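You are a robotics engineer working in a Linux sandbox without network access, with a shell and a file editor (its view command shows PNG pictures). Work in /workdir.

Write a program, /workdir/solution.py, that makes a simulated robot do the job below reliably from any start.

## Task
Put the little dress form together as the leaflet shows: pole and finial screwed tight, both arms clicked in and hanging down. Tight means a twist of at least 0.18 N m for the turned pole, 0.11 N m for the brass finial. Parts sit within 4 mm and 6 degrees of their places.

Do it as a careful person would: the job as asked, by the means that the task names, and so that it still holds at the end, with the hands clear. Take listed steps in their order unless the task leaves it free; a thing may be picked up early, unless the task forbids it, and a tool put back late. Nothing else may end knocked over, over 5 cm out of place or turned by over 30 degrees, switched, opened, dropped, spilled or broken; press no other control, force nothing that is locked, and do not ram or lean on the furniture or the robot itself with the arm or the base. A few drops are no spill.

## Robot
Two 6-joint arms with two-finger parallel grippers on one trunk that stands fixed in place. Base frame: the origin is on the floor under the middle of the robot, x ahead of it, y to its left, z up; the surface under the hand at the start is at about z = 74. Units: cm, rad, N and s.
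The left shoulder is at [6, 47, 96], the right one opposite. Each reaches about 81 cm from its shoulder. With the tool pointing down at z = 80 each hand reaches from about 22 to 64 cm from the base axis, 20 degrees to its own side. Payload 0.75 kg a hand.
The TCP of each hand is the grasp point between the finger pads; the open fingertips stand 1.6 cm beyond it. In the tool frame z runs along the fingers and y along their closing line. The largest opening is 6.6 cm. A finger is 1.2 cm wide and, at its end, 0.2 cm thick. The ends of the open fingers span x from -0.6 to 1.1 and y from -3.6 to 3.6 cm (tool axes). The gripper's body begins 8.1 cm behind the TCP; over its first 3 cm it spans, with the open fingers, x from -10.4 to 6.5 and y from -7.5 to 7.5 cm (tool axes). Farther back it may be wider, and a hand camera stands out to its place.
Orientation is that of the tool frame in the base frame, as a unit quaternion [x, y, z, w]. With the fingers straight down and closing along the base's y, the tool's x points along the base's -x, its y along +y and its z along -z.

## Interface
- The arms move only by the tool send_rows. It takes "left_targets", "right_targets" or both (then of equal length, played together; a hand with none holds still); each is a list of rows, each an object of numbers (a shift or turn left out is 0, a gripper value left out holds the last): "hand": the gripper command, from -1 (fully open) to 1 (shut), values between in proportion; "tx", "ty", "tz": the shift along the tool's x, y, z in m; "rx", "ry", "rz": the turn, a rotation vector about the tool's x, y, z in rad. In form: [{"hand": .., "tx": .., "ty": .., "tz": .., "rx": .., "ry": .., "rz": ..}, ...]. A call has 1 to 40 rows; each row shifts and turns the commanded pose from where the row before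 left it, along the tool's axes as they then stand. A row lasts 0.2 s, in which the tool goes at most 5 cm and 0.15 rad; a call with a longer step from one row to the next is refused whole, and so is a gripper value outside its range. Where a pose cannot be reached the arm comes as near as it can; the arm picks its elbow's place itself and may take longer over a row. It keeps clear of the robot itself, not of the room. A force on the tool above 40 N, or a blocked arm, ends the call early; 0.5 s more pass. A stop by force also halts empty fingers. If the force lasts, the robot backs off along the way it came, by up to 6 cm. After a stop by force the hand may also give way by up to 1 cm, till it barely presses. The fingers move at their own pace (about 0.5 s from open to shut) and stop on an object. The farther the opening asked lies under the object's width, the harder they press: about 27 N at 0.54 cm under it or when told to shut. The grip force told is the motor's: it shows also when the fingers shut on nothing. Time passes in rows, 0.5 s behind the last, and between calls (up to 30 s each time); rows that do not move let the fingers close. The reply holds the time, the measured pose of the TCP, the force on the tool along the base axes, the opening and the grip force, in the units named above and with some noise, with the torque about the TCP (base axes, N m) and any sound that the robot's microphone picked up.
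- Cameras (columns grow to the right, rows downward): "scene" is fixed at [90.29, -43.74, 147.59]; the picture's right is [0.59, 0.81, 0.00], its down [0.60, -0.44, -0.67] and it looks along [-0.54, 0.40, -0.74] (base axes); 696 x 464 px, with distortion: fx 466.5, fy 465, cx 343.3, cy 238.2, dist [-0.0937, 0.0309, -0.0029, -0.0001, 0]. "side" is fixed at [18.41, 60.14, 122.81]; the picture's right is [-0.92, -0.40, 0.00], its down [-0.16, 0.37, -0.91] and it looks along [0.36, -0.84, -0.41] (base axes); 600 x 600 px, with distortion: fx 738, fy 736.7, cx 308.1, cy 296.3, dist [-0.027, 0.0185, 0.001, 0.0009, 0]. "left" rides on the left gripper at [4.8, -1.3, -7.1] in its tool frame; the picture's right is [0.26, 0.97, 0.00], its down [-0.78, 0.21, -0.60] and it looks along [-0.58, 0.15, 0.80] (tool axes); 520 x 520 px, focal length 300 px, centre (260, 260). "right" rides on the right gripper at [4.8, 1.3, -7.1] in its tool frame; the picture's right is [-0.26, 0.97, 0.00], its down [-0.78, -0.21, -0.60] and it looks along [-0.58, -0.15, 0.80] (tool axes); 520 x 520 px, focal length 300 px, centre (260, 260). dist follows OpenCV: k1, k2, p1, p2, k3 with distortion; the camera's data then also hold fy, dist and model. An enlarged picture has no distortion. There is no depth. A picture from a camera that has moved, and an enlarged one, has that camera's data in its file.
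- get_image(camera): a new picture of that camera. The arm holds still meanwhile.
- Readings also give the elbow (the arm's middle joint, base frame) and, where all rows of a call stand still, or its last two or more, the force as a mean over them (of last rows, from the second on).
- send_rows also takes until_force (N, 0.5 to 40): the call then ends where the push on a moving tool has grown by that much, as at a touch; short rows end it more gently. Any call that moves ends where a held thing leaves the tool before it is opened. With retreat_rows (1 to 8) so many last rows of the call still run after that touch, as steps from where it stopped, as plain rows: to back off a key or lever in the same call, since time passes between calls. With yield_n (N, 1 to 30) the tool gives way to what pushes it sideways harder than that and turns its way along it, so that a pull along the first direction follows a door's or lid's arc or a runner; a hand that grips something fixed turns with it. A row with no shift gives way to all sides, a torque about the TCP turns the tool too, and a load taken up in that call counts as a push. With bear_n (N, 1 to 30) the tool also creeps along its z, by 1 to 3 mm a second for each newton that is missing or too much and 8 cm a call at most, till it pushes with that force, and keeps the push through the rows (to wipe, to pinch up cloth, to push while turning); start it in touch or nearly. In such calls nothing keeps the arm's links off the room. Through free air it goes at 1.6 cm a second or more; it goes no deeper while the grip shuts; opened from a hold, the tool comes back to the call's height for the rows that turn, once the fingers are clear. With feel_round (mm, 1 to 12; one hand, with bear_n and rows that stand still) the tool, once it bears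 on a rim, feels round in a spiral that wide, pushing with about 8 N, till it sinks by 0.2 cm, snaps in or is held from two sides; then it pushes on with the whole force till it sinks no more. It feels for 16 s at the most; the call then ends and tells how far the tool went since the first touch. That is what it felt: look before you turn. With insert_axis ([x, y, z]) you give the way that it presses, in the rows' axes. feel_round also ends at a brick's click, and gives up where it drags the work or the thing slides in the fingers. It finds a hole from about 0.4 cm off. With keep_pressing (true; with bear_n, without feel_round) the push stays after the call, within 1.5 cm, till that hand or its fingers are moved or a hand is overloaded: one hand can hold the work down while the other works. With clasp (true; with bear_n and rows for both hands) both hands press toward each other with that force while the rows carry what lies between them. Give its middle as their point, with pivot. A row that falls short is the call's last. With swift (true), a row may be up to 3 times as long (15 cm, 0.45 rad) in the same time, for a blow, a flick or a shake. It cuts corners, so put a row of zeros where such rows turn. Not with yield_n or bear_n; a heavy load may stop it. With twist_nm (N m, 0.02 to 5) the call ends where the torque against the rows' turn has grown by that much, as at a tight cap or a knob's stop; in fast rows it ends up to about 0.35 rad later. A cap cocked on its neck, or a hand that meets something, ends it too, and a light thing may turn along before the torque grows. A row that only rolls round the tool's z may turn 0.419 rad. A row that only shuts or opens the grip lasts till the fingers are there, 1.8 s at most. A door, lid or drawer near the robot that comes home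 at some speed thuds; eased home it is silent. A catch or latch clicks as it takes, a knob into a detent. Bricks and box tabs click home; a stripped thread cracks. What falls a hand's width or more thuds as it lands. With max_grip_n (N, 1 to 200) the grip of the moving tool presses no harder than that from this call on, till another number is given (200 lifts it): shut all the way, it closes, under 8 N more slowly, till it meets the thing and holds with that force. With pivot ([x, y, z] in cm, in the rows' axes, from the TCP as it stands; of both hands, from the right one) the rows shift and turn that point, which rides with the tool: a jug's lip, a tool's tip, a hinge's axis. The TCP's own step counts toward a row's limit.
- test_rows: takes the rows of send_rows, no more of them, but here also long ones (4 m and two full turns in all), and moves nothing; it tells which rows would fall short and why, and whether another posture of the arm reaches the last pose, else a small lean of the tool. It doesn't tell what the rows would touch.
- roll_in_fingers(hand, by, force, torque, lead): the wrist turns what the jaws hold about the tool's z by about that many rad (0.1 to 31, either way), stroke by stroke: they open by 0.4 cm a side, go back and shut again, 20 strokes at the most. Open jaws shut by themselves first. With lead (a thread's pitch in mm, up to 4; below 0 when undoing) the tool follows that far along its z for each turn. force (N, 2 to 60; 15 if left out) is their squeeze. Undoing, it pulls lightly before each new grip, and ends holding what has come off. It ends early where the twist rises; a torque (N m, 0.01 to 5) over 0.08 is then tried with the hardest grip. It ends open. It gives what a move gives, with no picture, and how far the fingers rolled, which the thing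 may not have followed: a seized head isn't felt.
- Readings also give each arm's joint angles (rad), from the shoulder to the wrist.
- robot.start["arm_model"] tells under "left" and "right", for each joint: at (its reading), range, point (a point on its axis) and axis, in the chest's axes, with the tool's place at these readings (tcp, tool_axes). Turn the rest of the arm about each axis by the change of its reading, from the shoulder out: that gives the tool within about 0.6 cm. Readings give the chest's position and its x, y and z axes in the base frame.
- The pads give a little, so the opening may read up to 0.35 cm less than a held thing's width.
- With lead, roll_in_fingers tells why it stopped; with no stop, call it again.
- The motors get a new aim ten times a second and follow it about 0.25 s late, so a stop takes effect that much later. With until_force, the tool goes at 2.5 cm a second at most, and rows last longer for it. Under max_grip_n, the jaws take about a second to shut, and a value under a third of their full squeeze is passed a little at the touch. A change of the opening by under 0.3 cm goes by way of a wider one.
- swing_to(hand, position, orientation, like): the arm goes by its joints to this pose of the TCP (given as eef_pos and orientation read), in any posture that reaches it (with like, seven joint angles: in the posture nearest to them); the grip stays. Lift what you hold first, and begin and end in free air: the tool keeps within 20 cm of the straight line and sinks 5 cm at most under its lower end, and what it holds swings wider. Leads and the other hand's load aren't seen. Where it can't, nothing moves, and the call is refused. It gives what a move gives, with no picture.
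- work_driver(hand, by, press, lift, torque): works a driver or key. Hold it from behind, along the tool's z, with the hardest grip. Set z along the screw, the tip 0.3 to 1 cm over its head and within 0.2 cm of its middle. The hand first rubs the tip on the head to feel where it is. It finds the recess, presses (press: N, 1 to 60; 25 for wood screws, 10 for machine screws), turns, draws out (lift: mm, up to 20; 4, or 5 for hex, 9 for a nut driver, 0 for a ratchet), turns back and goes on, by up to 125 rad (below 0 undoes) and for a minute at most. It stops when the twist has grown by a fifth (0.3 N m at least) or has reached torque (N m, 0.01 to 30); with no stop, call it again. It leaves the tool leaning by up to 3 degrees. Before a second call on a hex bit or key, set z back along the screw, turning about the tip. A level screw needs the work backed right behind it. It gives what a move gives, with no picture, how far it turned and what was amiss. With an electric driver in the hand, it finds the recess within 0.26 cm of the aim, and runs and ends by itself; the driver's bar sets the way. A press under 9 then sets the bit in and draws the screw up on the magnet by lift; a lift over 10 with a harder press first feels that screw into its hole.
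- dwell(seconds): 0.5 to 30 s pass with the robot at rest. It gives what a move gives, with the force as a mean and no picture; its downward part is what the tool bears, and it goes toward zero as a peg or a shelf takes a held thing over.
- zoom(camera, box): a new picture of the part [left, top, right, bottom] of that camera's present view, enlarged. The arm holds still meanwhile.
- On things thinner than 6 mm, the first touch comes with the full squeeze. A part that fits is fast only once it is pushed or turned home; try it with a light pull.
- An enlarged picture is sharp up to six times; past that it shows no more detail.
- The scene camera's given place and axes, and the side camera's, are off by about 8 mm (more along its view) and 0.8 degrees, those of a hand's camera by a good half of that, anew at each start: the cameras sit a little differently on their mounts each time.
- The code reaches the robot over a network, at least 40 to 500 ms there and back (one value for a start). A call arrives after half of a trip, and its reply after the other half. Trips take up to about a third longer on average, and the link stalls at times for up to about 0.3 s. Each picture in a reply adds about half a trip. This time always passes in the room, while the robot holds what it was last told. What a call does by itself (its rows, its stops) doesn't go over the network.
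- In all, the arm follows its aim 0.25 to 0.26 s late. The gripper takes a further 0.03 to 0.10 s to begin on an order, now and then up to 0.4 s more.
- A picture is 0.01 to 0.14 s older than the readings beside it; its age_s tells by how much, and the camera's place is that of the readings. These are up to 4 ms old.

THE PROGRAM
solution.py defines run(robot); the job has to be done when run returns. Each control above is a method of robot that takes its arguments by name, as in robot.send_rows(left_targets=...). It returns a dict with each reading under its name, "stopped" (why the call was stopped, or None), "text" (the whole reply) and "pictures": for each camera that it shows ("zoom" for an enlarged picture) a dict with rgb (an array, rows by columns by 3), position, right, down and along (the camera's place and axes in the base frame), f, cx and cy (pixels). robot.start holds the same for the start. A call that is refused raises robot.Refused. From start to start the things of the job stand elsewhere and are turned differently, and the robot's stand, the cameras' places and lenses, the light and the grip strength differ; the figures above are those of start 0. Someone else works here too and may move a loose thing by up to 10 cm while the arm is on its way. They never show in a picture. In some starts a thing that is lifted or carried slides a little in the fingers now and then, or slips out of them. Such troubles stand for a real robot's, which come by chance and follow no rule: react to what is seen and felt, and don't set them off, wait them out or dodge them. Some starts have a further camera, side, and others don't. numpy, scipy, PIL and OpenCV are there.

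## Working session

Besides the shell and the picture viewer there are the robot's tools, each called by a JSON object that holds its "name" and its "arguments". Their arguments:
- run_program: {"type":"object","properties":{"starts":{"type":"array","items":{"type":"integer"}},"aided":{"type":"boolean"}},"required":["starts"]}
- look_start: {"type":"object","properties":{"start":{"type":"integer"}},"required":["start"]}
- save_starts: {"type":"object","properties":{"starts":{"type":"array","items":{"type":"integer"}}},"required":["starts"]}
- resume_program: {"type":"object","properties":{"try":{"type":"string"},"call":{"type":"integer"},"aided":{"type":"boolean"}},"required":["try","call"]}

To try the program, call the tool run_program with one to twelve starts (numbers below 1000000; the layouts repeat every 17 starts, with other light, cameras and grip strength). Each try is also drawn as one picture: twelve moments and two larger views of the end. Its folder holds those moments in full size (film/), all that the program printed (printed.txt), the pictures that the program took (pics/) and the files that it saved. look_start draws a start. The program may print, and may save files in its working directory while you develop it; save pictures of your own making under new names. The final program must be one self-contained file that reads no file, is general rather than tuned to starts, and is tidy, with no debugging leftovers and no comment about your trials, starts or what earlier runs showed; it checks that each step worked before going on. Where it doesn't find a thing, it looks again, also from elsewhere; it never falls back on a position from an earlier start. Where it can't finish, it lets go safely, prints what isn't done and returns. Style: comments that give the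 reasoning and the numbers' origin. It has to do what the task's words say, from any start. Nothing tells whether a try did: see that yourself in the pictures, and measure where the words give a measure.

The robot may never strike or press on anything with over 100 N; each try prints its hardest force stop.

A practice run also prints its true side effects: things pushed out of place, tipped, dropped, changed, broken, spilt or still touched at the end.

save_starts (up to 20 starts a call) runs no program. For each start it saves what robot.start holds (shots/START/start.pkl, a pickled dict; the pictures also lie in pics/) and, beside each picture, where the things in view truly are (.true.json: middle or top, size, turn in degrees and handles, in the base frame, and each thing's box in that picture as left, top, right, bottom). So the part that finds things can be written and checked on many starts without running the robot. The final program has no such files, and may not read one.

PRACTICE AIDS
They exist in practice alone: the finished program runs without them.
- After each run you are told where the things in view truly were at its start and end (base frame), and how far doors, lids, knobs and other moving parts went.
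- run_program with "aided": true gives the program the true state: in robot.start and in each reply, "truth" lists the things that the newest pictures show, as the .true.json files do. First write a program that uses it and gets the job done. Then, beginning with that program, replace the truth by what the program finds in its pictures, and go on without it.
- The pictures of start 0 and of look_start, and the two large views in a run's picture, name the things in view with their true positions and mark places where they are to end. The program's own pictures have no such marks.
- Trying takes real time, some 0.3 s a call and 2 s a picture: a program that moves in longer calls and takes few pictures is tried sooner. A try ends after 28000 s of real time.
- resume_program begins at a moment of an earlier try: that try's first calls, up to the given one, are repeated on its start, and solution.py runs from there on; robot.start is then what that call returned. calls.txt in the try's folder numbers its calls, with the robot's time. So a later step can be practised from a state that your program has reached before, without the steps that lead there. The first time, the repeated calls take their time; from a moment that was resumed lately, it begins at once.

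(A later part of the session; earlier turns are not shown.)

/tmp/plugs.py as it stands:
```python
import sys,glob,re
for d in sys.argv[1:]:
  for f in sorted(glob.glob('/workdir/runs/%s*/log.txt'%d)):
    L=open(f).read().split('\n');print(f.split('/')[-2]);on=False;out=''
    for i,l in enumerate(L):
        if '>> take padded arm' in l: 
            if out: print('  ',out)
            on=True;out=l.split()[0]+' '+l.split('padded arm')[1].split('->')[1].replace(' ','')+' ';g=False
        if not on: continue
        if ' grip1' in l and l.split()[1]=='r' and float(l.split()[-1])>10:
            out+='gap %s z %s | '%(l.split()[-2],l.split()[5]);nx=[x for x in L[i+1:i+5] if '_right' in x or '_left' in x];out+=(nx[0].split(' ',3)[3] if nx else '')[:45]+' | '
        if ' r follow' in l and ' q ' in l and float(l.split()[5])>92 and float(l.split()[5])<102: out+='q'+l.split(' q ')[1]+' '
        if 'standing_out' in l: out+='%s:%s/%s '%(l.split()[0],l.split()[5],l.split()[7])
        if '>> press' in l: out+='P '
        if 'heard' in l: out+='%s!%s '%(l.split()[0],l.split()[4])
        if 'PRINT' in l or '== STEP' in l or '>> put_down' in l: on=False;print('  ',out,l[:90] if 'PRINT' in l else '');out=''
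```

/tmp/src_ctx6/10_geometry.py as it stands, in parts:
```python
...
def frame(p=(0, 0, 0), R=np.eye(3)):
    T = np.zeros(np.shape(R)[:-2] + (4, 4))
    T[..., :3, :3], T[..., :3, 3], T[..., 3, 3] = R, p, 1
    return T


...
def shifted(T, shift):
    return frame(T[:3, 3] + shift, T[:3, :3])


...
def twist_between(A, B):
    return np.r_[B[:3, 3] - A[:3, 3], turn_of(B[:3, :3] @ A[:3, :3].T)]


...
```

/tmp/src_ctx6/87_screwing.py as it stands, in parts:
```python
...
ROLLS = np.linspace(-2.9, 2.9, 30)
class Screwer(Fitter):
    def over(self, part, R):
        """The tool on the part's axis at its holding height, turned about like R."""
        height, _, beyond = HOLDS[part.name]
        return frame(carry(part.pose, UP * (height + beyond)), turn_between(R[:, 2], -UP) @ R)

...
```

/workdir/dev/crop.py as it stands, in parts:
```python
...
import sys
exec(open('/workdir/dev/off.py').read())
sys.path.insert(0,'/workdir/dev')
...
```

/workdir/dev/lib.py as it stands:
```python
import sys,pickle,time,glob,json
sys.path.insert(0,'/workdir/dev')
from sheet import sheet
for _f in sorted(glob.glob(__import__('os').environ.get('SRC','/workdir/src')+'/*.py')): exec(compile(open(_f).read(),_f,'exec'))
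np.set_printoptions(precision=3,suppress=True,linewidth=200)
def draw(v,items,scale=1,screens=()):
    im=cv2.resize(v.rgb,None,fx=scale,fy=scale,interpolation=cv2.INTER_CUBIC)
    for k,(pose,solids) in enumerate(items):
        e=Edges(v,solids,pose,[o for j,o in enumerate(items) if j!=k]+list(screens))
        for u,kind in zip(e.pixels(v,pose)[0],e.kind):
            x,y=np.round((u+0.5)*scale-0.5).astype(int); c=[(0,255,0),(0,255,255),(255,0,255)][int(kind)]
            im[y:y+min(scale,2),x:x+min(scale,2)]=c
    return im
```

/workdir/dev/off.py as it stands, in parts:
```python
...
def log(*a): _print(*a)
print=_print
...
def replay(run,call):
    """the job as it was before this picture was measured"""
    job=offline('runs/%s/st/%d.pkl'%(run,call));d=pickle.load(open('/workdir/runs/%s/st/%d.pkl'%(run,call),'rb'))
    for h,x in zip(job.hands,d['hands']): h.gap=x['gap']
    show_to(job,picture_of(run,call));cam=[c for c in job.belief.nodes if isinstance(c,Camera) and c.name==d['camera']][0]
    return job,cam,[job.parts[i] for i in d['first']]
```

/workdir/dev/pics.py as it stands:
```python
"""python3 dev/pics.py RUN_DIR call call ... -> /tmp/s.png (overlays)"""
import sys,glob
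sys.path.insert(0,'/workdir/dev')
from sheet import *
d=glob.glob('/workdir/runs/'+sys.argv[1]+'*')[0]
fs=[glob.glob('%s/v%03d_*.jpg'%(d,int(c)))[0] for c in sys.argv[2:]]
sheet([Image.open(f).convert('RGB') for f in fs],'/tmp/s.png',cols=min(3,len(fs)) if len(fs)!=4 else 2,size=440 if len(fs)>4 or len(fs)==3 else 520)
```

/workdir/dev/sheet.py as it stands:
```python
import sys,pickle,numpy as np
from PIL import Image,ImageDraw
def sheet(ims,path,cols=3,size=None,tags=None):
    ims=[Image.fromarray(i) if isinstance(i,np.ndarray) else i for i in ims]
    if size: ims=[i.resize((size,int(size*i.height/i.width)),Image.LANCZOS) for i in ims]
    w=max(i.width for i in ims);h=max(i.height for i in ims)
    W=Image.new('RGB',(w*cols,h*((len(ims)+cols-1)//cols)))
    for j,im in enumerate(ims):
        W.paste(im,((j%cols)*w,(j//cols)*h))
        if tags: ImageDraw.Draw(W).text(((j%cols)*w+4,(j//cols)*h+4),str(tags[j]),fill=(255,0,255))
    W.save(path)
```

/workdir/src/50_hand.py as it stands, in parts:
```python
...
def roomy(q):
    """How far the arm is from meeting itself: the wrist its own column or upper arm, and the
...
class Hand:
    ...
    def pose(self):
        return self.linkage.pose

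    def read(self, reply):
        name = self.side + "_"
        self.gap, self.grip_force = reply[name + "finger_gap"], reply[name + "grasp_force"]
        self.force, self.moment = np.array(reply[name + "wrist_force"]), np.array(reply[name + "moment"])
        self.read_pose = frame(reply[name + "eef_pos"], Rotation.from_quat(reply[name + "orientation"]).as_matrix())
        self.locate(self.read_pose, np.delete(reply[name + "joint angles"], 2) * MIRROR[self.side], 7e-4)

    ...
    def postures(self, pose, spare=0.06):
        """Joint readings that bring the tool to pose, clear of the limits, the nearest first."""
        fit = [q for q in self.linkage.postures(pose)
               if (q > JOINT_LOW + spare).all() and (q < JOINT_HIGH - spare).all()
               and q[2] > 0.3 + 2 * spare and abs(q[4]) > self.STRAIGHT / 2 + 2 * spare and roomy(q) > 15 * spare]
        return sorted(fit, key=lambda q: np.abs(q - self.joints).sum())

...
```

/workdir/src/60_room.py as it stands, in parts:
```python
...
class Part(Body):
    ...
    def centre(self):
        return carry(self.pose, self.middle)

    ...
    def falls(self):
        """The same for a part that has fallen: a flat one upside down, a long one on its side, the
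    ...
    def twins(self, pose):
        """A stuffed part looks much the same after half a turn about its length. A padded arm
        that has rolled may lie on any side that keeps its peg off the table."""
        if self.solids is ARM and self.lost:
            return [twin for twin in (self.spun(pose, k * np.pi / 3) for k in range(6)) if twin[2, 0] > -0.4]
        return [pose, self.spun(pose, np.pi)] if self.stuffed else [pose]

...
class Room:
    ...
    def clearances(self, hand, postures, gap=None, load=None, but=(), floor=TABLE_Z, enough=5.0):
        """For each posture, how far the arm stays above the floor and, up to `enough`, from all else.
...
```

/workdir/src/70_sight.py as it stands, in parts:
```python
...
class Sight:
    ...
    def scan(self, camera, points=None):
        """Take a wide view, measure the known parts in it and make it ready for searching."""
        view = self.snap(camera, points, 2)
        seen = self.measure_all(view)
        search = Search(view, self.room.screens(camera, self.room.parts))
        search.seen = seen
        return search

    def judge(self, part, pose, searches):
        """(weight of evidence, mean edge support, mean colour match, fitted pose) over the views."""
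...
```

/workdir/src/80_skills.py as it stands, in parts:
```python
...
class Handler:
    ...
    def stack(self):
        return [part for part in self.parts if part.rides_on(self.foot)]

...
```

```bash
cd /workdir; cat src/89_hanging.py; python3 /tmp/plugs.py 042 | cut -c1-200 | head -50
```

```text
# ---------------------------------------------------------------------------------------------
# Hanging the padded arms: one hand pushes the peg, the other backs the form at its finial
# ---------------------------------------------------------------------------------------------
class Hanger(Screwer):
    def __init__(self, robot):
        super().__init__(robot)
        self.hung_by = {}

    def present(self, holder, mate, goal):
        """Turn the torso on its rod, by the tight finial, till the seat is turned like goal.
        The holder keeps its grip, with its camera where it sees that shoulder from above."""
        low, high = self.sweep(holder)
        for _ in range(5):
            turning = -turn_of(goal[:3, :3] @ (self.torso.pose @ mate.seat)[:3, :3].T)[2]
            facing = turn_of(turn_between(holder.pose[:3, 0] * [1, 1, 0], -goal[:3, 0]))[2]
            aside = -1 if holder is self.left else 1
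            views = holder.joints[5] - facing + aside * np.pi / 3 + np.array([-2, 0, 2]) * np.pi
            view = min(views, key=lambda roll: abs(roll - np.clip(roll, low, high)))
            view = np.clip(view, low, high)
            start = np.clip(view - turning, low, high)
            if abs(turning) < 4 * DEG and abs(holder.joints[5] - view) < 0.3 and holder.grip_force > 5:
                return
            self.regrip(holder, self.finial, start, 18)
            turned = np.clip(start + turning, low, high) - holder.joints[5]
            holder.roll(turned)
            self.torso.local = self.torso.local @ frame(R=about(2, -turned))
            self.belief.loosen(self.torso.slot, [0, 0, 0, 0, 0, 0.04])
            self.sight.look(holder.camera, self.torso)
        raise Trouble("the torso does not turn on its rod")

    def look_at_peg(self, holder, hand, mate):
        """From above and from behind; True if the arm shows in both views."""
        arm = hand.held
        points = carry(self.torso.pose, mate.mouth) + 4.5 * np.vstack([np.eye(3), -np.eye(3)])
        for sd in ([0.15, 0.03, 0.15, 0.04, 0.04, 0.02], [0.6, 0.05, 0.6, 0.15, 0.15, 0.1]):
            self.belief.loosen(arm.slot, sd)
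            seen = [self.sight.look(h.camera, arm, self.torso, points=points) for h in (holder, hand)]
            if any(pair[0] for pair in seen) and any(pair[1] for pair in seen) and \
                    not any(pair[0] is False for pair in seen):
                return True
        return False

    def press(self, holder, hand, mate):
        """Lean on the peg, harder step by step till it snaps, and let off again. The holder leans
        against it with 0.77 of that: the ratio of the two heights above the foot."""
        axis, mouth = -self.torso.pose[:3, :3] @ mate.out, carry(self.torso.pose, mate.mouth)
        bases = {h: h.command for h in (holder, hand)}

        def lean(*forces):
            targets = {}
            for h, share, point in ((hand, 1, mouth), (holder, -0.77, holder.pose[:3, 3])):
                commands = [bases[h] + h.lean(share * force * axis, point) for force in forces]
                targets[h.side + "_targets"], h.command = h.rows(commands) + [{}], commands[-1]
            reply = self.robot.send_rows(**targets)
            for h in bases:
                h.read(reply)
                if reply["stopped"]:
                    h.command, h.way = h.joints, np.zeros(6)
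            return not reply["stopped"]

        force = 0
        while force < 8 and not self.clicked():  # it takes about 3 N
            force += 1
            if not lean(force):
                return
        if force:
            lean(*range(force - 1, -1, -1))

    def clicked(self):
        return self.robot.sounds[-1:] in (["snap"], ["click"])

    def plug(self, holder, hand, mate):
        """Feed the peg in. A miss is hardly felt, since the form gives way, but it is seen."""
        arm = hand.held
        for _ in range(6):
            hand.glide(self.offer(hand, mate, PEG + 1.5))
            hand.way_out = hand.pose
            for outs in ((1.9,), (1.7, 1.5, 1.3)):
                for out in outs:
                    hand.feed(self.offer(hand, mate, out))
                if not self.look_at_peg(holder, hand, mate):
                    raise Trouble("the padded arm is not seen at the shoulder")
            axis = -self.torso.pose[:3, :3] @ mate.out
            for out in (1.15, 0.95, 0.75, 0.5):
                hand.feed(self.offer(hand, mate, out), axis, 0.3)
            self.belief.loosen(self.torso.slot, [0.1, 0.1, 0.02, 0.005, 0.005, 0.03])
            if self.look_at_peg(holder, hand, mate) and self.standing_out(arm, mate)[0] < PEG - 0.25:
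                for out in (0.25, 0):
                    hand.feed(self.offer(hand, mate, out), axis, 0.3)
                self.press(holder, hand, mate)
                if self.clicked():
                    return
        raise Trouble("the padded arm does not click in")

    def hang(self, arm, mate):
        """Plug a padded arm in. One that hangs askew or stands out is gripped and pressed anew."""
        holder, hand, lying = self.worker, self.helper, arm.parent is None
        if lying:
            self.hung_by[arm] = self.arrange(arm, lambda: self.fetch_arm(arm))
        move = self.hung_by[arm]
        self.straddle(holder, self.finial)
        self.present(holder, mate, move.goal)
        if lying:
            self.take(arm, move)
            # As the arm now lies in the fingers, the torso may have to turn once more.
            move.grasp.local = inverse(arm.local)
            goals = [(0.6 * (angle_between(seat[:3, 0], move.goal[:3, 0]) > 5 * DEG), seat) for seat in self.shoulders()]
            onward = self.deliver(hand, goals, OFF_SHOULDER, True, self.stack())
            self.hung_by[arm] = onward._replace(grasp=move.grasp)
            self.present(holder, mate, onward.goal)
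            self.go(hand, onward.leaving)
        else:
            self.close_on(hand, arm, move.grasp, move.leaving[:2])
            self.attach(hand, arm, move.grasp)
        self.belief.loosen(self.torso.slot, [0.1, 0.1, 0.05, 0.007, 0.007, 0.02])
        self.belief.loosen(arm.slot, [0.2, 0.04, 0.2, 0.07, 0.06, 0.02])
        if not self.look_at_peg(holder, hand, mate):
            raise Trouble("the padded arm is not seen at the shoulder")
        self.robot.sounds.clear()
        if lying:
            self.plug(holder, hand, mate)
        else:
            hand.glide(self.offer(hand, mate, 0))
            self.press(holder, hand, mate)
        self.let_go(hand, self.torso, self.torso.pose @ mate.seat, [0.15, 0.03, 0.03, 0.05, 0.01, 0.01], 1.4)
        self.confirm(hand, arm, mate)
        self.release(holder, self.finial)
042_start59
042_start61
   577 [34.9.100.] gap 1.57 z 76.19 | arm 0.97/0/0.4, arm 0.96/3/0.7 d[0.11 0.06 0. | q[ 0.64  0.17  1.96 -2.55 -0.23 -0.27] q[ 1.41  0.61  1.65 -1.78  1.2  -0.96] 612:0.32/0.09 614!snap P 617:0.04/0.
   641 [34.9.100.] gap 1.57 z 76.22 | arm 0.74/2/0.7 d[ 0.01 -0.   -0.16] | q[ 1.4   0.58  1.7  -1.86  1.17 -0.9 ] 674:0.63/0.34 P 700:0.58/0.32 P 726:0.50/0.10 P 752:0.53/0.06 P 778:0.79/0.19 793:0.5
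   853 [31.12.100.] gap 1.57 z 76.12 | arm 0.89/1/0.7 | q[ 1.49  0.59  1.65 -1.86  1.07 -0.89]  874 PRINT Step 8, the second padded arm: the padded arm is not seen at the shoulder. ['run
   913 [31.13.100.] gap 1.57 z 76.12 | arm 0.88/1/0.7 d[ 0.01 -0.06  0.08] | q[ 1.56  0.81  1.22 -1.59  1.32 -1.14] 946:0.69/0.15 P 974:0.63/0.05 P  991 PRINT Step 8, the second padded arm: the padded
   1033 [31.13.100.] gap 1.57 z 76.10 | arm 0.90/2/0.7 d[ 0.08 -0.12 -0.04] | q[ 1.56  0.81  1.23 -1.6   1.33 -1.14] 1069:0.37/0.07 P 1095:0.45/0.15 P  1117 PRINT Step 8, the second padded arm: the pa
   1162 [32.11.100.] gap 1.57 z 76.06 | arm 0.81/6/0.7 d[ 0.05 -0.16  0.15] | q[0.85 0.57 1.71 2.   1.11 0.8 ] 1197:0.46/0.18 P 1223:0.50/0.37 P  1245 PRINT Step 8, the second padded arm: the padded a
042_start64
   69 [42.-25.75.] gap 1.46 z 76.05 | torso 0.96/0/0.1, arm 0.81/0/0.3, arm 0.91/1/ |  
   681 [33.9.100.] gap 1.55 z 76.29 | arm 0.92/4/0.6 d[ 0.07 -0.11  0.12] | q[ 1.47  0.62  1.63 -1.78  1.25 -0.89] 713:0.47/0.10 P 716!snap 720:0.03/0.00  
   736 [31.10.100.] gap 1.55 z 76.10 | arm 0.87/24/0.7 d[ 0.56 -0.09  0.31] | q[0.91 0.58 1.82 2.15 1.18 0.69] 774:0.58/0.04 P 777!snap 781:0.04/0.01  
042_start65
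   45 [35.-6.75.] gap 1.46 z 76.11 | arm 0.83/3/0.6 d[ 0.14  0.09 -0.11] |  
   644 [34.13.100.] gap 1.56 z 76.01 | arm 0.93/5/0.7 d[0.15 0.07 0.25] | q[0.86 0.63 1.58 1.95 1.08 0.89] 681:0.52/0.01 683!snap P 686:0.03/0.00  
   703 [38.11.100.] gap 1.56 z 76.22 | arm 0.96/4/0.7 d[0.1  0.11 0.11] | q[ 1.25  0.57  1.7  -2.17  0.93 -0.75] 736:0.51/0.04 738!snap P 741:0.04/0.00  
042_start66
   554 [32.12.100.] gap 1.56 z 76.05 | arm 0.97/1/0.2, arm 0.94/10/0.8 d[ 0.11 -0.16 | q[0.93 0.65 1.72 2.21 1.18 0.7 ] 587:0.65/0.03 589!snap P 592:0.04/0.00  
   609 [35.11.100.] gap 1.56 z 76.16 | arm 0.96/3/0.8 d[0.01 0.05 0.14] | q[ 1.32  0.56  1.74 -2.12  0.95 -0.73] 644:0.29/0.10 646!snap P 649:0.03/0.00  
042_start67
   46 [31.1.75.] gap 1.48 z 76.18 | foot 0.96/3/0.2 d[-0.03  0.1  -0.01], arm 0.9 |  
   665 [29.7.100.] gap 1.6 z 76.06 | arm 0.93/3/0.4 d[ 0.1   0.06 -0.05] | q[0.83 0.55 1.76 1.79 1.27 0.91] 699:0.51/0.08 701!snap P 704:0.02/0.00  
   721 [30.6.100.] gap 1.72 z 76.19 | arm 0.90/4/0.4 d[-0.03  0.08  0.2 ] | q[ 1.55  0.57  1.73 -1.77  1.33 -0.85] 757:0.42/0.01 759!snap P 762:0.03/0.01  
042_start71
   45 [31.-8.75.] gap 1.47 z 76.03 | cap 0.99/1/1.0, arm 0.84/0/0.2, arm 0.89/2/0. |  
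042_start80
   74 [60.-11.75.] gap 1.46 z 76.07 | arm 0.97/1/0.2, arm 0.93/4/0.4 d[0.07 0.21 0. |  
   102 [27.-12.75.]  
```

```bash
cd /workdir; sed -n 715,880p runs/042_start61/log.txt | cut -c1-170 | grep -v "   left \[" | grep -v " feed "
```

```text
533  l grip1 35.67 14.15 107.94 F -2 1 -1.3 gap 3.39 0.1
534  l roll13 35.63 14.14 107.91 F 1 1 0.7 Mz -0.05 q [-0.83  0.28  1.12 -0.03  1.71 -2.68]
535 v535_left f582 foot 0.96/0/0.2, torso 0.91/2/0.4, cap 0.93/1/0.4, finial 0.78/1/1.0 d[ 0.   -0.   -0.08]
536  l follow5 35.49 14.13 108.11 F -2 2 -2.0
537  l follow5 35.56 13.96 107.98 F -2 3 -2.0
538  l grip1 35.58 13.98 107.99 F -2 2 -0.2 gap 2.38 18.2
540  l roll13 35.74 14.03 107.91 F 3 -3 6.5 Mz 0.1 q [-0.83  0.29  1.11 -0.03  1.71  2.43]
540 >> regrip left brass finial  
541  l grip1 35.71 14.02 107.86 F 2 -2 2.6 gap 3.39 0.1
542  l roll13 35.62 14.11 107.84 F -2 2 -1.5 Mz -0.05 q [-0.83  0.29  1.12 -0.04  1.72 -2.69]
543 v543_left f578 foot 0.95/0/0.2, torso 0.87/1/0.3, cap 0.91/1/0.4, finial 0.75/1/1.0 d[ 0.01  0.   -0.09]
544  l follow5 35.64 13.98 107.89 F 0 -1 -0.2
545  l grip1 35.62 13.95 107.90 F 2 -3 3.1 gap 2.38 19.1
547 TEXT send_rows stopped in row 6 (left hand): the torque grew by the amount asked; the commanded pose is now the measured one [('stopped in row 6 (left hand)', 'the to
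547  l roll13 35.51 14.07 107.88 F -2 1 -0.5 Mz -0.17 q [-0.84  0.29  1.12 -0.03  1.71 -0.87]
549  l roll1 35.54 14.04 107.87 F 2 -3 9.4 Mz 0.19
550  l roll1 35.53 14.04 107.88 F 2 -1 5.6 Mz 0.2
551  l roll1 35.49 14.08 107.87 F -4 2 1.1 Mz 0.23
552  l roll1 35.51 14.06 107.86 F 1 -1 5.1 Mz 0.25
553  l relax1 35.50 14.08 107.87 F 3 -2 3.1
554  l grip1 35.47 14.04 107.86 F 2 -3 1.8 gap 3.99 0.1
555  l follow8 35.36 14.19 113.29 F -2 3 -3.2
556  r grip1 34.98 13.20 103.96 F -0 2 0.4 gap 4.38 0.0
557  r follow8 32.99 8.61 104.36 F 1 2 -0.8
558  r follow15 27.57 -1.85 123.60 F -1 -1 -1.7 q [ 1.13 -0.19  1.92  0.26 -0.24 -0.07]
560  r follow21 31.50 4.24 110.19 F -1 -1 -1.8 q [ 1.04  0.17  1.5   0.35  0.54 -0.38]
560 >> aim right    True cpu 0.6
560 >> confirm right brass finial  
561 v561_right f1147 torso 0.90/1/0.1 d[-0.09  0.05 -0.04], cap 0.85/1/0.7, finial 0.88/2/1.0
561 >> standing_out brass finial  -0.03 aside 0.05 cpu 0.0
561    brass finial est [ 35.41  13.95 107.29] est-true [0.01 0.15 0.09] tilt est 0.2 true 0 yaw 145.0
562 CHECKPOINT 8 562 t 1117.5
562 == STEP 8 8, the first padded arm t 1117.5 real 1384 cpu 85
563 v563_scene f796 foot 1.01/0/0.6, dish 0.92/0/0.8, torso 0.92/3/0.9, cap 0.97/0/0.7, finial 0.87/0/1.0, pole 0.77/0/0.3, arm 0.77/0/0.3, arm 0.53/0/0.5
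564 v564_side f787 foot 1.01/0/0.5, dish 0.94/1/0.8, torso 0.91/0/0.9, pole 0.97/0/0.4, arm 0.88/0/1.0, arm 0.77/0/1.0
564 >> arrange padded arm  right cost 1.7 pitch 89 -> [ 34.   9. 100.] cpu 0.3
564 >> straddle left brass finial
565  r follow26 33.40 -38.80 110.66 F 1 -0 1.9 q [ 0.28 -0.47  1.91  0.03  1.34 -0.01]
566  l follow16 35.62 13.78 111.26 F 1 -0 -0.5 q [-0.84  0.34  0.92 -0.03  1.86  0.04]
567 v567_left f817 foot 1.01/0/0.1, torso 0.92/6/0.7 d[ 0.03 -0.03 -0.13], finial 0.83/2/1.0, cap 0.95/1/0.5
568  l follow5 35.45 13.84 111.38 F 4 -5 2.6
569  l follow8 35.23 14.11 107.90 F 2 -2 0.1
569 >> present left  
569 >> regrip left brass finial  
570  l grip1 35.20 14.02 107.93 F 2 -1 0.7 gap 3.39 0.0
571  l roll6 35.31 14.01 107.86 F 3 -4 0.9 Mz 0.05
572 v572_left f627 foot 0.99/0/0.1 d[0.09 0.03 0.01], torso 0.95/3/0.7 d[-0.01  0.02 -0.1 ], cap 0.95/1/0.5, finial 0.78/0/1.0
573  l follow5 35.29 13.92 108.18 F -4 4 -2.9
574  l follow5 35.28 13.91 107.89 F -1 1 -0.4
575  l grip1 35.31 13.93 107.89 F -1 1 0.3 gap 2.38 15.1
576  l roll1 35.35 13.91 107.90 F -1 0 0.1 Mz 0.09
577 v577_left f700 torso 0.94/6/0.7 d[-0.03 -0.12 -0.1 ], foot 0.98/7/0.2 d[0.09 0.1  0.03], cap 0.91/2/0.4, finial 0.78/0/0.6
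577 >> take padded arm right cost 1.7 pitch 89 -> [ 34.   9. 100.]
578  r follow26 60.16 -29.48 111.68 F 0 0 0.4 q [ 0.37  0.1   1.73 -1.3   0.22 -0.04]
580  r follow20 47.86 -18.47 80.80 F -1 0 0.1 q [ 0.45  0.64  1.53 -2.66 -0.87  0.03]
581 v581_right f524 arm 0.96/3/1.0 d[0.01 0.09 0.06], arm 0.90/0/0.3
582  r grip1 47.86 -18.52 80.74 F -0 -0 -0.1 gap 2.87 0.1
583  r follow8 47.69 -17.47 77.84 F -3 -2 0.8
584 v584_right f466 arm 0.95/1/1.0, arm 0.97/0/0.2
590  r grip1 47.66 -16.97 76.19 F -6 -4 3.8 gap 1.57 32.8
591  r follow8 47.68 -17.00 78.60 F 4 2 -1.5
592 v592_right f405 arm 0.97/0/0.4, arm 0.96/3/0.7 d[0.11 0.06 0.07]
592 >> present left  
593  r follow14 45.11 -14.18 95.08 F 0 0 -1.1 q [ 0.64  0.17  1.96 -2.55 -0.23 -0.27]
595  r follow31 31.78 3.88 97.27 F 0 -1 0.3 q [ 1.41  0.61  1.65 -1.78  1.2  -0.96]
596 v596_left f634 torso 0.97/1/0.4, cap 0.94/0/0.3, finial 0.83/0/0.7, arm 0.95/5/1.0 d[-0.32  0.11 -0.3 ]
597 v597_right f538 torso 0.94/1/0.4 d[0.07 0.08 0.  ], arm 0.91/7/0.3 d[0.13 0.02 0.25]
597 >> plug left right 
598  r follow6 31.91 5.04 97.40 F -0 -1 -1.1
600 v600_left f697 torso 0.95/0/0.4, cap 0.95/0/0.3, finial 0.86/0/0.5, arm 0.95/1/1.0 d[-0.04  0.02 -0.1 ]
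601 v601_right f525 torso 0.95/2/0.3, arm 0.92/1/0.3 d[ 0.04 -0.    0.09]
605 v605_left f703 torso 0.97/0/0.4, cap 0.95/0/0.3, finial 0.87/0/0.5, arm 0.94/1/0.9 d[-0.08  0.   -0.09]
606 v606_right f508 torso 0.92/3/0.3, arm 0.92/2/0.3 d[ 0.06 -0.    0.09]
611 v611_left f703 torso 0.94/0/0.4, cap 0.94/0/0.3, finial 0.89/0/0.5, arm 0.96/1/0.8
612 v612_right f476 torso 0.93/3/0.2, arm 0.96/1/0.4
612 >> standing_out padded arm  0.32 aside 0.09 cpu 0.0
614 TEXT send_rows heard: snap [('heard', 'snap')]
614 >> press left right 
614 >> let_go right linen torso   
615  r grip1 32.64 7.56 97.41 F -1 -4 0.5 gap 2.97 0.0
616  r follow8 27.80 6.44 97.27 F 1 3 -1.4
616 >> confirm right padded arm 
617 v617_right f401 foot 1.01/1/0.2, torso 0.91/2/0.6, dish 0.84/3/0.5 d[-0.13 -0.01 -0.01], pole 0.87/0/0.2, arm 0.93/0/1.0
617 >> standing_out padded arm  0.04 aside 0.01 cpu 0.0
617    padded arm est [33.8   8.23 93.6 ] est-true [0.   0.13 0.1 ] tilt est 0.2 true 90 yaw -15.0
618  l grip1 35.54 13.85 107.98 F 1 -2 2.1 gap 3.99 0.1
619  l follow8 35.60 13.97 113.20 F -1 0 -1.4
620 CHECKPOINT 9 620 t 1214.0
620 == STEP 9 8, the second padded arm t 1214.0 real 1522 cpu 89
620 >> standing_out padded arm  0.04 aside 0.01 cpu 0.0
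621 v621_scene f796 foot 1.01/1/0.6, dish 0.89/0/0.8, torso 0.91/2/0.9, pole 0.82/0/0.3, cap 1.01/1/0.6, finial 0.83/2/0.9, arm 0.48/0/0.5, arm 0.90/0/0.8
622 v622_side f787 foot 1.01/0/0.5, dish 0.95/0/0.8, torso 0.94/0/0.1, pole 0.93/0/0.4, arm 0.97/0/0.6
622 >> look_round
624  l follow46 33.53 38.75 110.36 F -1 -1 0.0 q [-0.29 -0.46  1.91 -0.02  1.35  0.01]
626  r follow51 33.54 -39.06 110.62 F -2 0 -0.2 q [ 0.26 -0.46  1.91  0.05  1.35 -0.04]
627 v627_scene f796 foot 1.01/0/0.6, dish 0.91/0/0.8, torso 0.97/1/0.5, pole 0.82/0/0.3, arm 0.98/0/0.4
628 v628_side f787 foot 1.01/0/0.5, dish 0.94/0/0.8, torso 0.89/0/0.6, pole 0.93/0/0.4, finial 0.86/1/1.0, arm 0.95/0/1.0, arm 0.80/0/1.0
629  l follow13 30.19 26.50 102.76 F 0 1 -0.4 q [-0.63 -0.21  1.92 -0.14  1.32  0.19]
629 >> aim left      True cpu 0.1
630 v630_left f300 foot 1.01/0/0.5, dish 0.88/0/0.6, torso 0.90/3/0.7 d[ 0.05 -0.06 -0.1 ], cap 0.89/0/0.6, finial 0.82/3/0.8
630 >> arrange padded arm  right cost 0.9 pitch 88 -> [ 34.   9. 100.] cpu 1.1
630 >> straddle left brass finial
631  l follow22 35.64 13.61 111.21 F 6 -5 3.2 q [-0.84  0.34  0.92 -0.03  1.86  0.04]
632 v632_left f776 foot 1.01/0/0.2, torso 0.94/7/0.7 d[ 0.04 -0.05 -0.15], finial 0.85/2/1.0, cap 0.99/0/0.5, arm 0.92/0/0.6
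633  l follow5 35.25 13.95 111.59 F 3 -4 2.9
634  l follow8 35.46 13.86 107.89 F 4 -4 1.9
634 >> present left  
634 >> regrip left brass finial  
635  l grip1 35.41 13.79 107.86 F 4 -5 3.3 gap 3.39 0.0
636  l roll2 35.38 13.82 107.84 F 3 -4 2.2 Mz -0.05
637 v637_left f610 foot 1.01/0/0.1, torso 0.95/3/0.7 d[ 0.04 -0.02 -0.09], cap 0.97/1/0.6, finial 0.87/1/1.0, arm 0.95/0/0.6
638  l follow5 35.35 13.94 107.90 F 5 -5 2.0
639  l grip1 35.36 14.01 107.91 F 2 -3 0.1 gap 2.38 15.5
640  l roll8 35.39 14.07 107.92 F 1 -1 -0.2 Mz 0.06
641 v641_left f673 foot 1.00/0/0.3 d[0.08 0.04 0.01], torso 0.94/12/0.7 d[-0.1   0.03 -0.06], cap 0.87/1/0.4, finial 0.76/1/0.6, arm 0.97/1/0.5
641 >> take padded arm right cost 0.9 pitch 88 -> [ 34.   9. 100.]
642  r follow39 52.27 -11.77 80.27 F -1 -1 -0.1 q [ 0.56  0.82  1.21  0.34  0.88 -2.55]
643 v643_right f544 arm 0.82/0/1.0
644  r follow5 51.99 -11.19 80.31 F 3 2 -1.1
645  r grip1 52.01 -11.11 80.36 F 4 2 -1.0 gap 2.87 0.0
646  r follow7 52.09 -10.15 77.52 F -4 -2 0.3
647 v647_right f456 arm 0.78/0/1.0
652  r grip1 52.44 -9.43 76.22 F -6 -5 1.9 gap 1.57 32.7
653  r follow7 52.18 -9.58 78.51 F -2 -1 -0.7
654  r follow5 52.52 -9.46 79.05 F 4 4 -2.1
655 v655_right f403 arm 0.74/2/0.7 d[ 0.01 -0.   -0.16]
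655 >> present left  
657  r follow49 31.73 3.99 97.64 F 0 1 -1.7 q [ 1.4   0.58  1.7  -1.86  1.17 -0.9 ]
658 v658_left f632 foot 1.00/2/0.1, torso 0.97/0/0.5, cap 0.96/0/0.3, finial 0.78/1/0.6, arm 0.80/2/1.0 d[ 0.03  0.11 -0.07]
659 v659_right f534 torso 0.89/11/0.4 d[-0.02  0.14  0.02], arm 0.71/1/0.3 d[0.04 0.02 0.13]
659 >> plug left right 
660  r follow6 31.92 4.88 97.49 F 0 1 -1.1
662 v662_left f690 torso 0.96/1/0.4, cap 0.96/0/0.3, finial 0.79/0/0.4, arm 0.78/1/1.0
663 v663_right f522 torso 0.88/10/0.4, arm 0.69/3/0.3
```

```bash
cd /workdir; python3 dev/crop.py 042_start61 643 655 658 659 662 663 2>&1 | tail -3; grep -n "padded arm est" runs/042_start61/log.txt | cut -c1-150; grep -n "find padded\|^[0-9]* v0[0-9][0-9].*arm" runs/042_start61/log.txt | head -40 | sed 's/\(foot\|dish\|pole\|collar\|torso\|cap\|finial\) [0-9.\/]*\( d\[[^]]*\]\)\?,\? \?//g' | cut -c1-150
```

```text
662 left [1.82 0.01 0.31] [ 0.3  0.2 -1.6]
v663_right f522 torso 0.88/10/0.4, arm 0.69/3/0.3
663 right [ 1.79 -0.05  0.23] [ 0.1  0.1 -1.2]
78:41    padded arm est [ 43.77 -16.36  74.87] est-true [-0.03  0.04 -0.03] tilt est 88.9 true 90 yaw 3.0
79:41    padded arm est [48.87 -7.57 74.86] est-true [ 0.17  1.53 -0.04] tilt est 88.8 true 90 yaw 173.0
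822:617    padded arm est [33.8   8.23 93.6 ] est-true [0.   0.13 0.1 ] tilt est 0.2 true 90 yaw -15.0
1009:822    padded arm est [40.01 -9.09 74.16] est-true [ 0.01 -1.09 -0.74] tilt est 85.1 true 90 yaw 9.0
1093:889    padded arm est [40.01 -9.07 74.22] est-true [ 0.01 -1.07 -0.68] tilt est 85.1 true 90 yaw 9.0
1218:1008    padded arm est [ 38.51 -13.23  74.22] est-true [ 0.11 -0.03 -1.18] tilt est 85.3 true 150 yaw 97.0
1353:1137    padded arm est [ 38.83 -13.45  74.7 ] est-true [-0.17 -0.55 -0.7 ] tilt est 88.6 true 150 yaw 94.0
1484:1268    padded arm est [ 38.12 -13.27  75.51] est-true [ 0.02 -0.07  0.11] tilt est 92.5 true 150 yaw 98.0
60:35 >> find padded arm  True cpu 9.0
61:35 >> find padded arm  True cpu 9.1
65:39 v039_right f300 arm 0.91/0/1.0 d[-0.1   0.12  0.  ], arm 0.69/0/1.0 d[-0.    0.21  0.  ]
66:39 >> find padded arm   True cpu 0.1
69:41 v041_right f300 arm 0.91/0/0.8, arm 0.68/0/1.0 d[-0.13  0.23  0.01]
70:41 >> find padded arm   True cpu 0.1
122:70 v070_side f789 arm 0.80/4/1.0, arm 0.90/1/1.0
125:72 v072_side f789 arm 0.90/0/1.0, arm 0.79/1/1.0
128:74 v074_side f789 arm 0.90/0/1.0, arm 0.79/1/1.0
```

View /tmp/s.png

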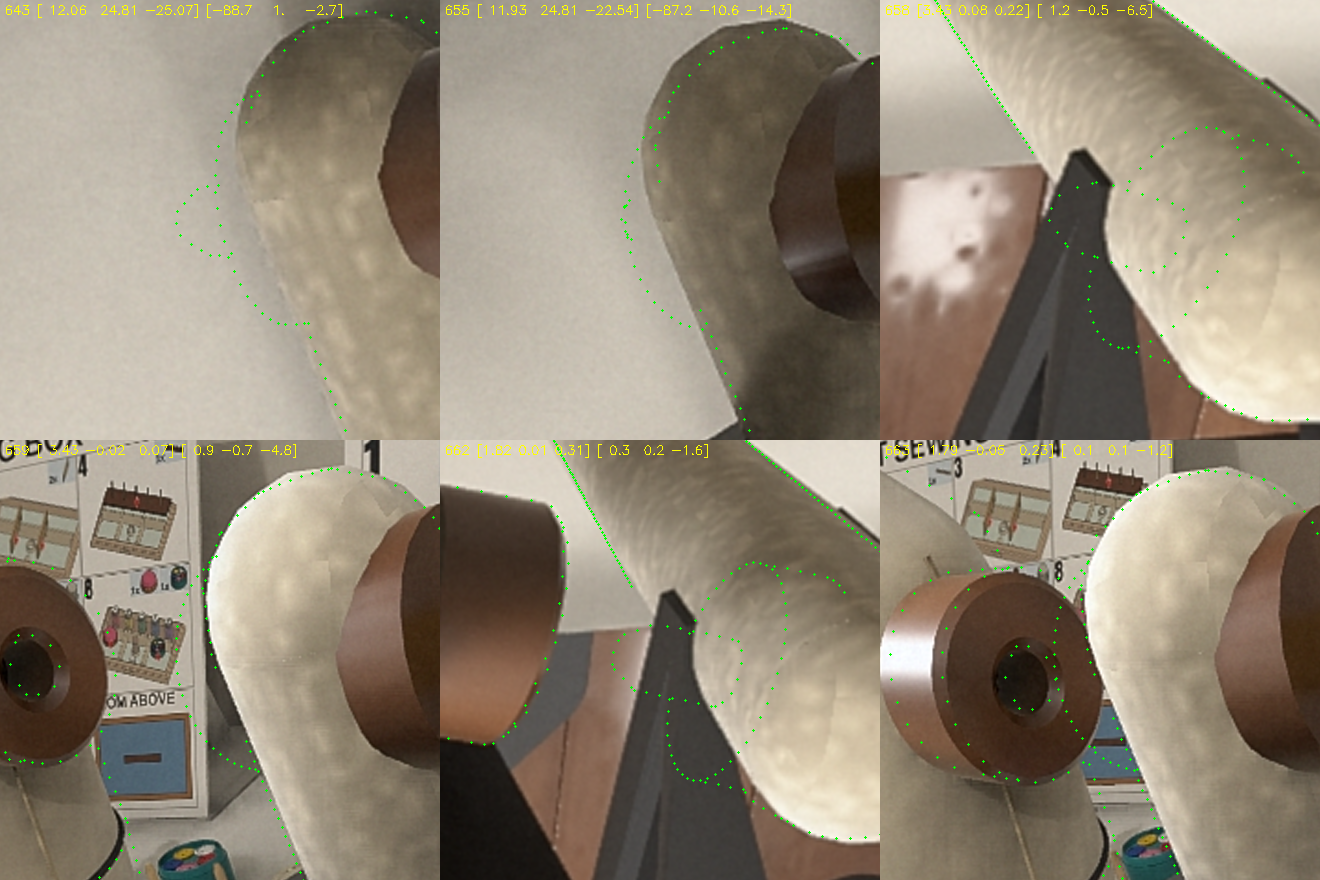

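```bash
cd /workdir; sed -n 58,72p runs/042_start61/log.txt | cut -c1-200; python3 dev/pics.py 042_start61 39 41; cat > /tmp/t4.py <<'E'
exec(open('/workdir/dev/off.py').read())
for call in (39,41,643):
    job,cam,first=replay('042_start61',call)
    s=job.sight.scan(cam)
    for arm in job.arms:
        if arm.parent is not None: continue
        for t in arm.twins(arm.pose):
            v=job.sight.judge(arm,t,[s]); print(call,arm.centre.round(1),np.round(v[:3],2), twist_between(t,v[3]).round(2))
E
python3 /tmp/t4.py | grep -v "^v[0-9]"
```

```text
34 >> aim left      True cpu 0.1
35 v035_left f300 foot 0.91/1/0.9, dish 0.91/0/1.0, torso 0.92/2/0.8, cap 1.00/1/0.9, collar 0.89/0/0.4, finial 0.94/0/1.0
35 >> find padded arm  True cpu 9.0
35 >> find padded arm  True cpu 9.1
37  l follow68 33.50 39.09 109.86 F 1 0 0.1 q [-0.28 -0.45  1.91 -0.02  1.35  0.02]
38  r follow19 45.52 -19.07 99.34 F 1 2 1.0 q [ 0.56  0.52  1.04  0.14  1.67 -0.12]
38 >> aim right      True cpu 0.2
39 v039_right f300 collar 0.94/0/1.0, finial 0.95/0/1.0, arm 0.91/0/1.0 d[-0.1   0.12  0.  ], arm 0.69/0/1.0 d[-0.    0.21  0.  ]
39 >> find padded arm   True cpu 0.1
40  r follow11 48.76 -13.03 99.73 F -8 -6 -2.9 q [0.61 0.85 0.46 0.19 1.88 0.29]
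40 >> aim right      True cpu 0.1
41 v041_right f300 foot 0.99/0/1.0, arm 0.91/0/0.8, arm 0.68/0/1.0 d[-0.13  0.23  0.01]
41 >> find padded arm   True cpu 0.1
41    iron foot est [43.98  3.05 76.  ] est-true [-0.02  0.15 -0.  ] tilt est 0.0 true 0 yaw -97.0
41    pin dish est [44.92 26.83 74.6 ] est-true [-0.08  0.23 -0.1 ] tilt est 0.0 true 0 yaw -88.0
39 [ 43.8 -16.4  74.9] [1.   0.91 0.7 ] [-0.01 -0.01  0.   -0.    0.   -0.  ]
39 [ 43.8 -16.4  74.9] [1.   0.86 0.5 ] [ 0.01  0.04  0.    0.   -0.    0.  ]
39 [48.7 -8.8 74.9] [1.   0.64 0.58] [ 0.08  0.18  0.   -0.    0.    0.01]
39 [48.7 -8.8 74.9] [1.   0.63 0.34] [-0.03 -0.    0.   -0.   -0.    0.2 ]
41 [ 43.8 -16.4  74.9] [0.83 0.9  0.64] [-0. -0.  0.  0.  0. -0.]
41 [ 43.8 -16.4  74.9] [0.8  0.82 0.46] [-0.02  0.1   0.    0.    0.    0.01]
41 [48.7 -8.8 74.9] [1.   0.63 0.58] [-0.03  0.24  0.    0.    0.    0.02]
41 [48.7 -8.8 74.9] [1.   0.63 0.49] [ 0.31 -0.07  0.   -0.   -0.    0.08]
643 [49.  -7.7 74.9] [1.   0.8  0.56] [-0.03  0.    0.   -0.   -0.   -0.  ]
643 [49.  -7.7 74.9] [1.   0.93 0.73] [ 0.03  0.08  0.   -0.   -0.    0.01]
```

View /tmp/s.png

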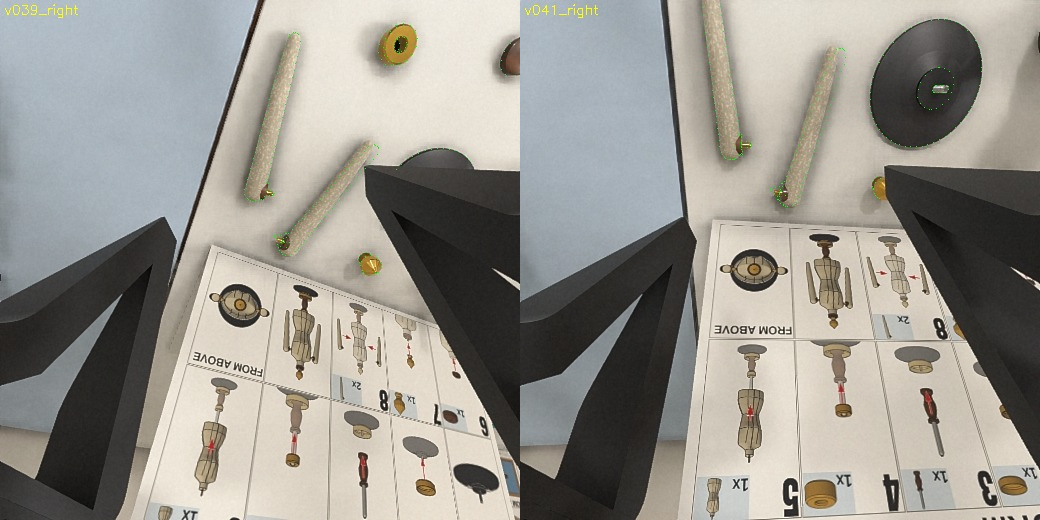

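```bash
cd /workdir; sed -n 480,494p runs/042_start65/log.txt | cut -c1-170 | grep -v "   left \["| grep -v " feed "; sed -n 168,182p runs/042_start67/log.txt | cut -c1-200; cat > /tmp/t5.py <<'E'
exec(open('/workdir/dev/off.py').read())
import re
L=open('/workdir/runs/042_start65/log.txt').read().split('\n')[:494]
call=max(int(m.group(1)) for l in L for m in [re.match(r'(\d+) v\d+',l)] if m)
job,cam,first=replay('042_start65',call)
h=job.left
print(h.joints,job.right.joints,h.pose[:3,3],job.right.pose.round(2))
q=h.postures(job.over(job.finial,h.pose[:3,:3]))[0]
P=np.c_[np.tile(q[:5],(30,1)),ROLLS]
print(job.room.clearances(h,P,None,[],job.stack()).round(1)[1]); print(roomy(P).round(1))
print(job.room.clearances(h,P,None,[],job.stack()+[job.right]).round(1)[1])
for call in (92,93,95,97,99):
    job,cam,first=replay('042_start59',call)
    d=job.dish
    d.known=False
    s=job.sight.scan(cam)
    up=frame([49.3+.33,13.0-.34,74]); fall=next(d.falls())[0]; dn=shifted(fall,[up[0,3],up[1,3],0])
    for t in (up,dn):
        v=job.sight.judge(d,t,[s]);v=job.sight.judge(d,v[3],[s]); print(call,np.round(v[:3],2),v[3][:3,3].round(1))
E
python3 /tmp/t5.py | grep -v "^v[0-9]"
```

```text
353 v353_right f354 pole 0.79/0/0.2, torso 0.90/15/0.9 d[-0.44  0.44 -0.04]
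353 >> standing_out linen torso  0.14 aside 0.14 cpu 0.0
354  l relax1 37.37 16.59 104.82 F -1 1 -1.1
354 >> let_go left turned pole  
355  l grip1 37.28 16.47 104.83 F -1 1 -1.4 gap 3.82 0.0
356  l follow8 35.00 18.74 108.91 F 0 1 -0.7
105  r feed 30.96 10.74 78.25 F -1 -4 -2.2
106  r feed 30.97 10.76 78.24 F -4 -9 1.7
107  r feed 30.99 10.78 78.22 F -4 -11 3.7
108  r relax1 30.97 10.79 78.39 F -2 -5 -6.3
108 >> let_go right    
109  r grip1 31.06 10.97 78.47 F 0 -1 -2.0 gap 2.73 0.0
110  r follow8 30.56 9.85 83.80 F 1 2 -0.4
111 v111_right f563 foot 0.98/2/0.8 d[0.07 0.05 0.09]
111    iron foot est [31.1  10.97 76.  ] est-true [ 0.1  -0.53  0.  ] tilt est 0.0 true 0 yaw -56.0
112 CHECKPOINT 2 112 t 280.6
112 == STEP 2 2, the pin dish t 280.6 real 316 cpu 36
113 v113_scene f883 foot 0.97/2/1.0, dish 0.95/0/1.0, torso 0.92/4/1.0, cap 1.00/0/1.0, collar 0.91/0/1.0, pole 0.94/0/1.0, finial 0.93/0/1.0, arm 0.89/0/1.0, arm 0.88/1/0.4
114 v114_side f1183 foot 0.97/2/1.0, dish 0.91/1/1.0, torso 0.97/0/0.1, cap 1.00/0/1.0, collar 0.85/0/1.0, pole 0.90/0/1.0, finial 0.91/0/1.0, arm 0.72/1/0.9, arm 0.81/0/0.8
114 >> arrange pin dish  left cost 1.0 pitch 20 -> [31. 11. 76.] cpu 0.8
114 >> take pin dish left cost 1.0 pitch 20 -> [31. 11. 76.]
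[-0.839 -0.126  1.925  0.178  0.634 -0.182] [ 1.225  0.5    1.413 -0.398  0.577  0.645] [ 37.347  16.492 104.833] [[-0.5  -0.76  0.42 30.24]
 [-0.56  0.65  0.51  8.76]
 [-0.66  0.02 -0.75 94.41]
 [ 0.    0.    0.    1.  ]]Traceback (most recent call last):
  File "/tmp/t5.py", line 8, in <module>
    q=h.postures(job.over(job.finial,h.pose[:3,:3]))[0]
      ~~~~~~~~~~~~~~~~~~~~~~~~~~~~~~~~~~~~~~~~~~~~~~^^^
IndexError: list index out of range
```

```bash
cd /workdir; cat > /usr/local/bin/lg <<'E' 2>/dev/null || true
#!/bin/bash
# lg RUN from to [width]
awk -v a=$2 -v b=$3 '$1+0>=a && $1+0<=b' /workdir/runs/$1/log.txt | grep -v "   left \[" | cut -c1-${4:-170}
E
chmod +x /usr/local/bin/lg; which lg || { mkdir -p ~/bin; echo no; }; lg 042_start65 486 494 | grep -v " feed "; lg 042_start67 170 181 220; sed -i 's/^L=open.*/call=max(c for c in [int(os.path.basename(f)[:-4]) for f in glob.glob("\/workdir\/runs\/042_start65\/st\/*")] if c<=494)/; /^call=max(int(m/d' /tmp/t5.py; python3 /tmp/t5.py | grep -v "^v[0-9]"
```

```text
no
[-0.818  0.356  0.881  0.073  1.884 -0.023] [ 1.095  0.628  1.396  0.005 -0.466  0.005] [ 37.296  16.234 112.329] [[  0.    -0.9    0.45  37.17]
 [  0.01   0.45   0.9   15.27]
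 [ -1.     0.     0.01 103.93]
 [  0.     0.     0.     1.  ]]
[0.8 0.7 0.8 0.8 0.9 1.  0.9 0.9 0.9 0.9 0.9 0.9 0.8 0.8 0.8 0.8 0.8 0.8 0.8 0.8 1.  1.  0.9 0.9 0.9 0.9 0.9 0.9 0.8 0.8]
[-1.   0.6  2.8  4.9  6.7  8.3  9.4 10.  10.  10.  10.  10.  10.  10.  10.  10.  10.  10.  10.  10.  10.  10.  10.   9.4  8.3  6.7  4.9  2.8  0.6 -1. ]
[5. 5. 5. 5. 5. 5. 5. 5. 5. 5. 5. 5. 5. 5. 5. 5. 5. 5. 5. 5. 5. 5. 5. 5. 5. 5. 5. 5. 5. 5.]
92 [0 0 0] [49.6 12.7 74. ]
92 [1.   0.14 0.  ] [49.7 12.7  1.3]
93 [1.   0.88 0.43] [48.7 13.  74. ]
93 [0 0 0] [49.6 12.7  1.3]
95 [1.   0.9  0.66] [48.6 13.5 74. ]
95 [1.   0.02 0.  ] [49.6 12.7  1.3]
97 [1.   0.88 0.43] [48.8 13.  74. ]
97 [0 0 0] [49.6 12.7  1.3]
99 [0.97 0.97 0.61] [48.5 13.5 74. ]
99 [0 0 0] [49.6 12.7  1.3]bash: /usr/local/bin/lg: No such file or directory
chmod: cannot access '/usr/local/bin/lg': No such file or directory
which: no lg in (/usr/local/sbin:/usr/local/bin:/usr/sbin:/usr/bin:/sbin:/bin)
bash: lg: command not found
bash: lg: command not found
```

```bash
cd /workdir; cat > dev/lg <<'E'
#!/bin/bash
# lg RUN from to [width]
awk -v a=$2 -v b=$3 '$1+0>=a && $1+0<=b' /workdir/runs/$1/log.txt | grep -v "   left \[" | cut -c1-${4:-170}
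E
chmod +x dev/lg; dev/lg 042_start67 172 181 220; sed -i 's/\[up\[0,3\],up\[1,3\],0\]/[up[0,3]-1,up[1,3]+.7,74]/; s/49.3+.33,13.0-.34/48.6,13.4/; s/up\[0,3\]-1,up\[1,3\]+.7/up[0,3],up[1,3]/' /tmp/t5.py; python3 /tmp/t5.py | grep -v "^v[0-9]" | tail -10; python3 dev/pics.py 042_start67 180 181
```

```text
172  r grip1 57.23 -4.01 79.18 F -5 -4 0.4 gap 2.46 23.0
173  r follow7 57.15 -4.03 81.16 F 5 5 -2.6
174  r follow6 57.18 -4.07 82.23 F -2 -1 -1.4
175 v175_right f300 pole 0.87/0/0.9
176  l follow26 33.72 38.42 110.57 F -1 -1 -0.2 q [-0.27 -0.46  1.91 -0.03  1.35  0.02]
177  r follow29 31.30 10.44 85.82 F -0 -3 -1.0 q [ 1.15  0.77  1.16  0.09  0.68 -0.19]
178 v178_right f300 foot 0.99/1/0.4, pole 0.89/0/0.9, dish 0.91/2/0.6, collar 0.95/1/1.0, finial 0.81/0/0.7
179  l follow28 9.97 16.96 89.62 F -0 0 -1.7 q [-1.89 -0.01  2.41  0.96  1.   -2.26]
179 >> aim left    True cpu 0.3
180 v180_left f772 foot 0.25/1/0.4, dish 0.52/0/1.0, cap 0.94/0/0.5, collar 0.76/3/0.9 d[ 0.13 -0.08 -0.06], finial 0.78/0/1.0, pole 0.87/1/0.7, arm 0.21/0/0.5, arm 0.80/0/0.4
180 v180_left f772 foot 0.27/1/0.4 d[-0.14  0.01  0.13], cap 0.94/0/0.5, collar 0.76/3/0.9 d[ 0.13 -0.08 -0.06], dish 0.55/2/1.0, finial 0.78/0/1.0, pole 0.87/1/0.7, arm 0.21/0/0.5, arm 0.80/0/0.4
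181 v181_left f813 foot 0.27/0/0.4, dish 0.53/1/1.0, pole 0.87/0/0.7, cap 0.98/0/0.5, collar 0.77/0/0.9, finial 0.84/0/1.0, arm 0.75/0/0.3, arm 0.16/0/0.4
181 v181_left f813 pole 0.87/0/0.7, cap 0.98/0/0.5, foot 0.28/0/0.4, collar 0.77/0/0.9, finial 0.84/0/1.0, arm 0.75/0/0.3, arm 0.16/0/0.4, dish 0.55/3/1.0
181 PRINT Step 3, the pole, screwed tight: the turned pole is not seen over the iron foot. ['run', 'main', 'finish', 'work', 'f', 'screw_pole', 'put_on', 'mount']
181 >> recover
181 >> free_hand right
92 [0 0 0] [48.6 13.4 74. ]
92 [0 0 0] [48.6 13.4 75.3]
93 [1.   0.87 0.43] [48.6 13.3 74. ]
93 [1.   0.91 0.77] [48.9 12.7 75.3]
95 [1.   0.9  0.66] [48.5 13.5 74. ]
95 [1.   0.75 0.64] [48.8 13.3 75.3]
97 [1.   0.87 0.43] [48.7 13.3 74. ]
97 [1.   0.91 0.77] [48.9 12.7 75.3]
99 [0.97 0.97 0.65] [48.5 13.5 74. ]
99 [1.   0.61 0.61] [48.5 13.8 75.3]
```

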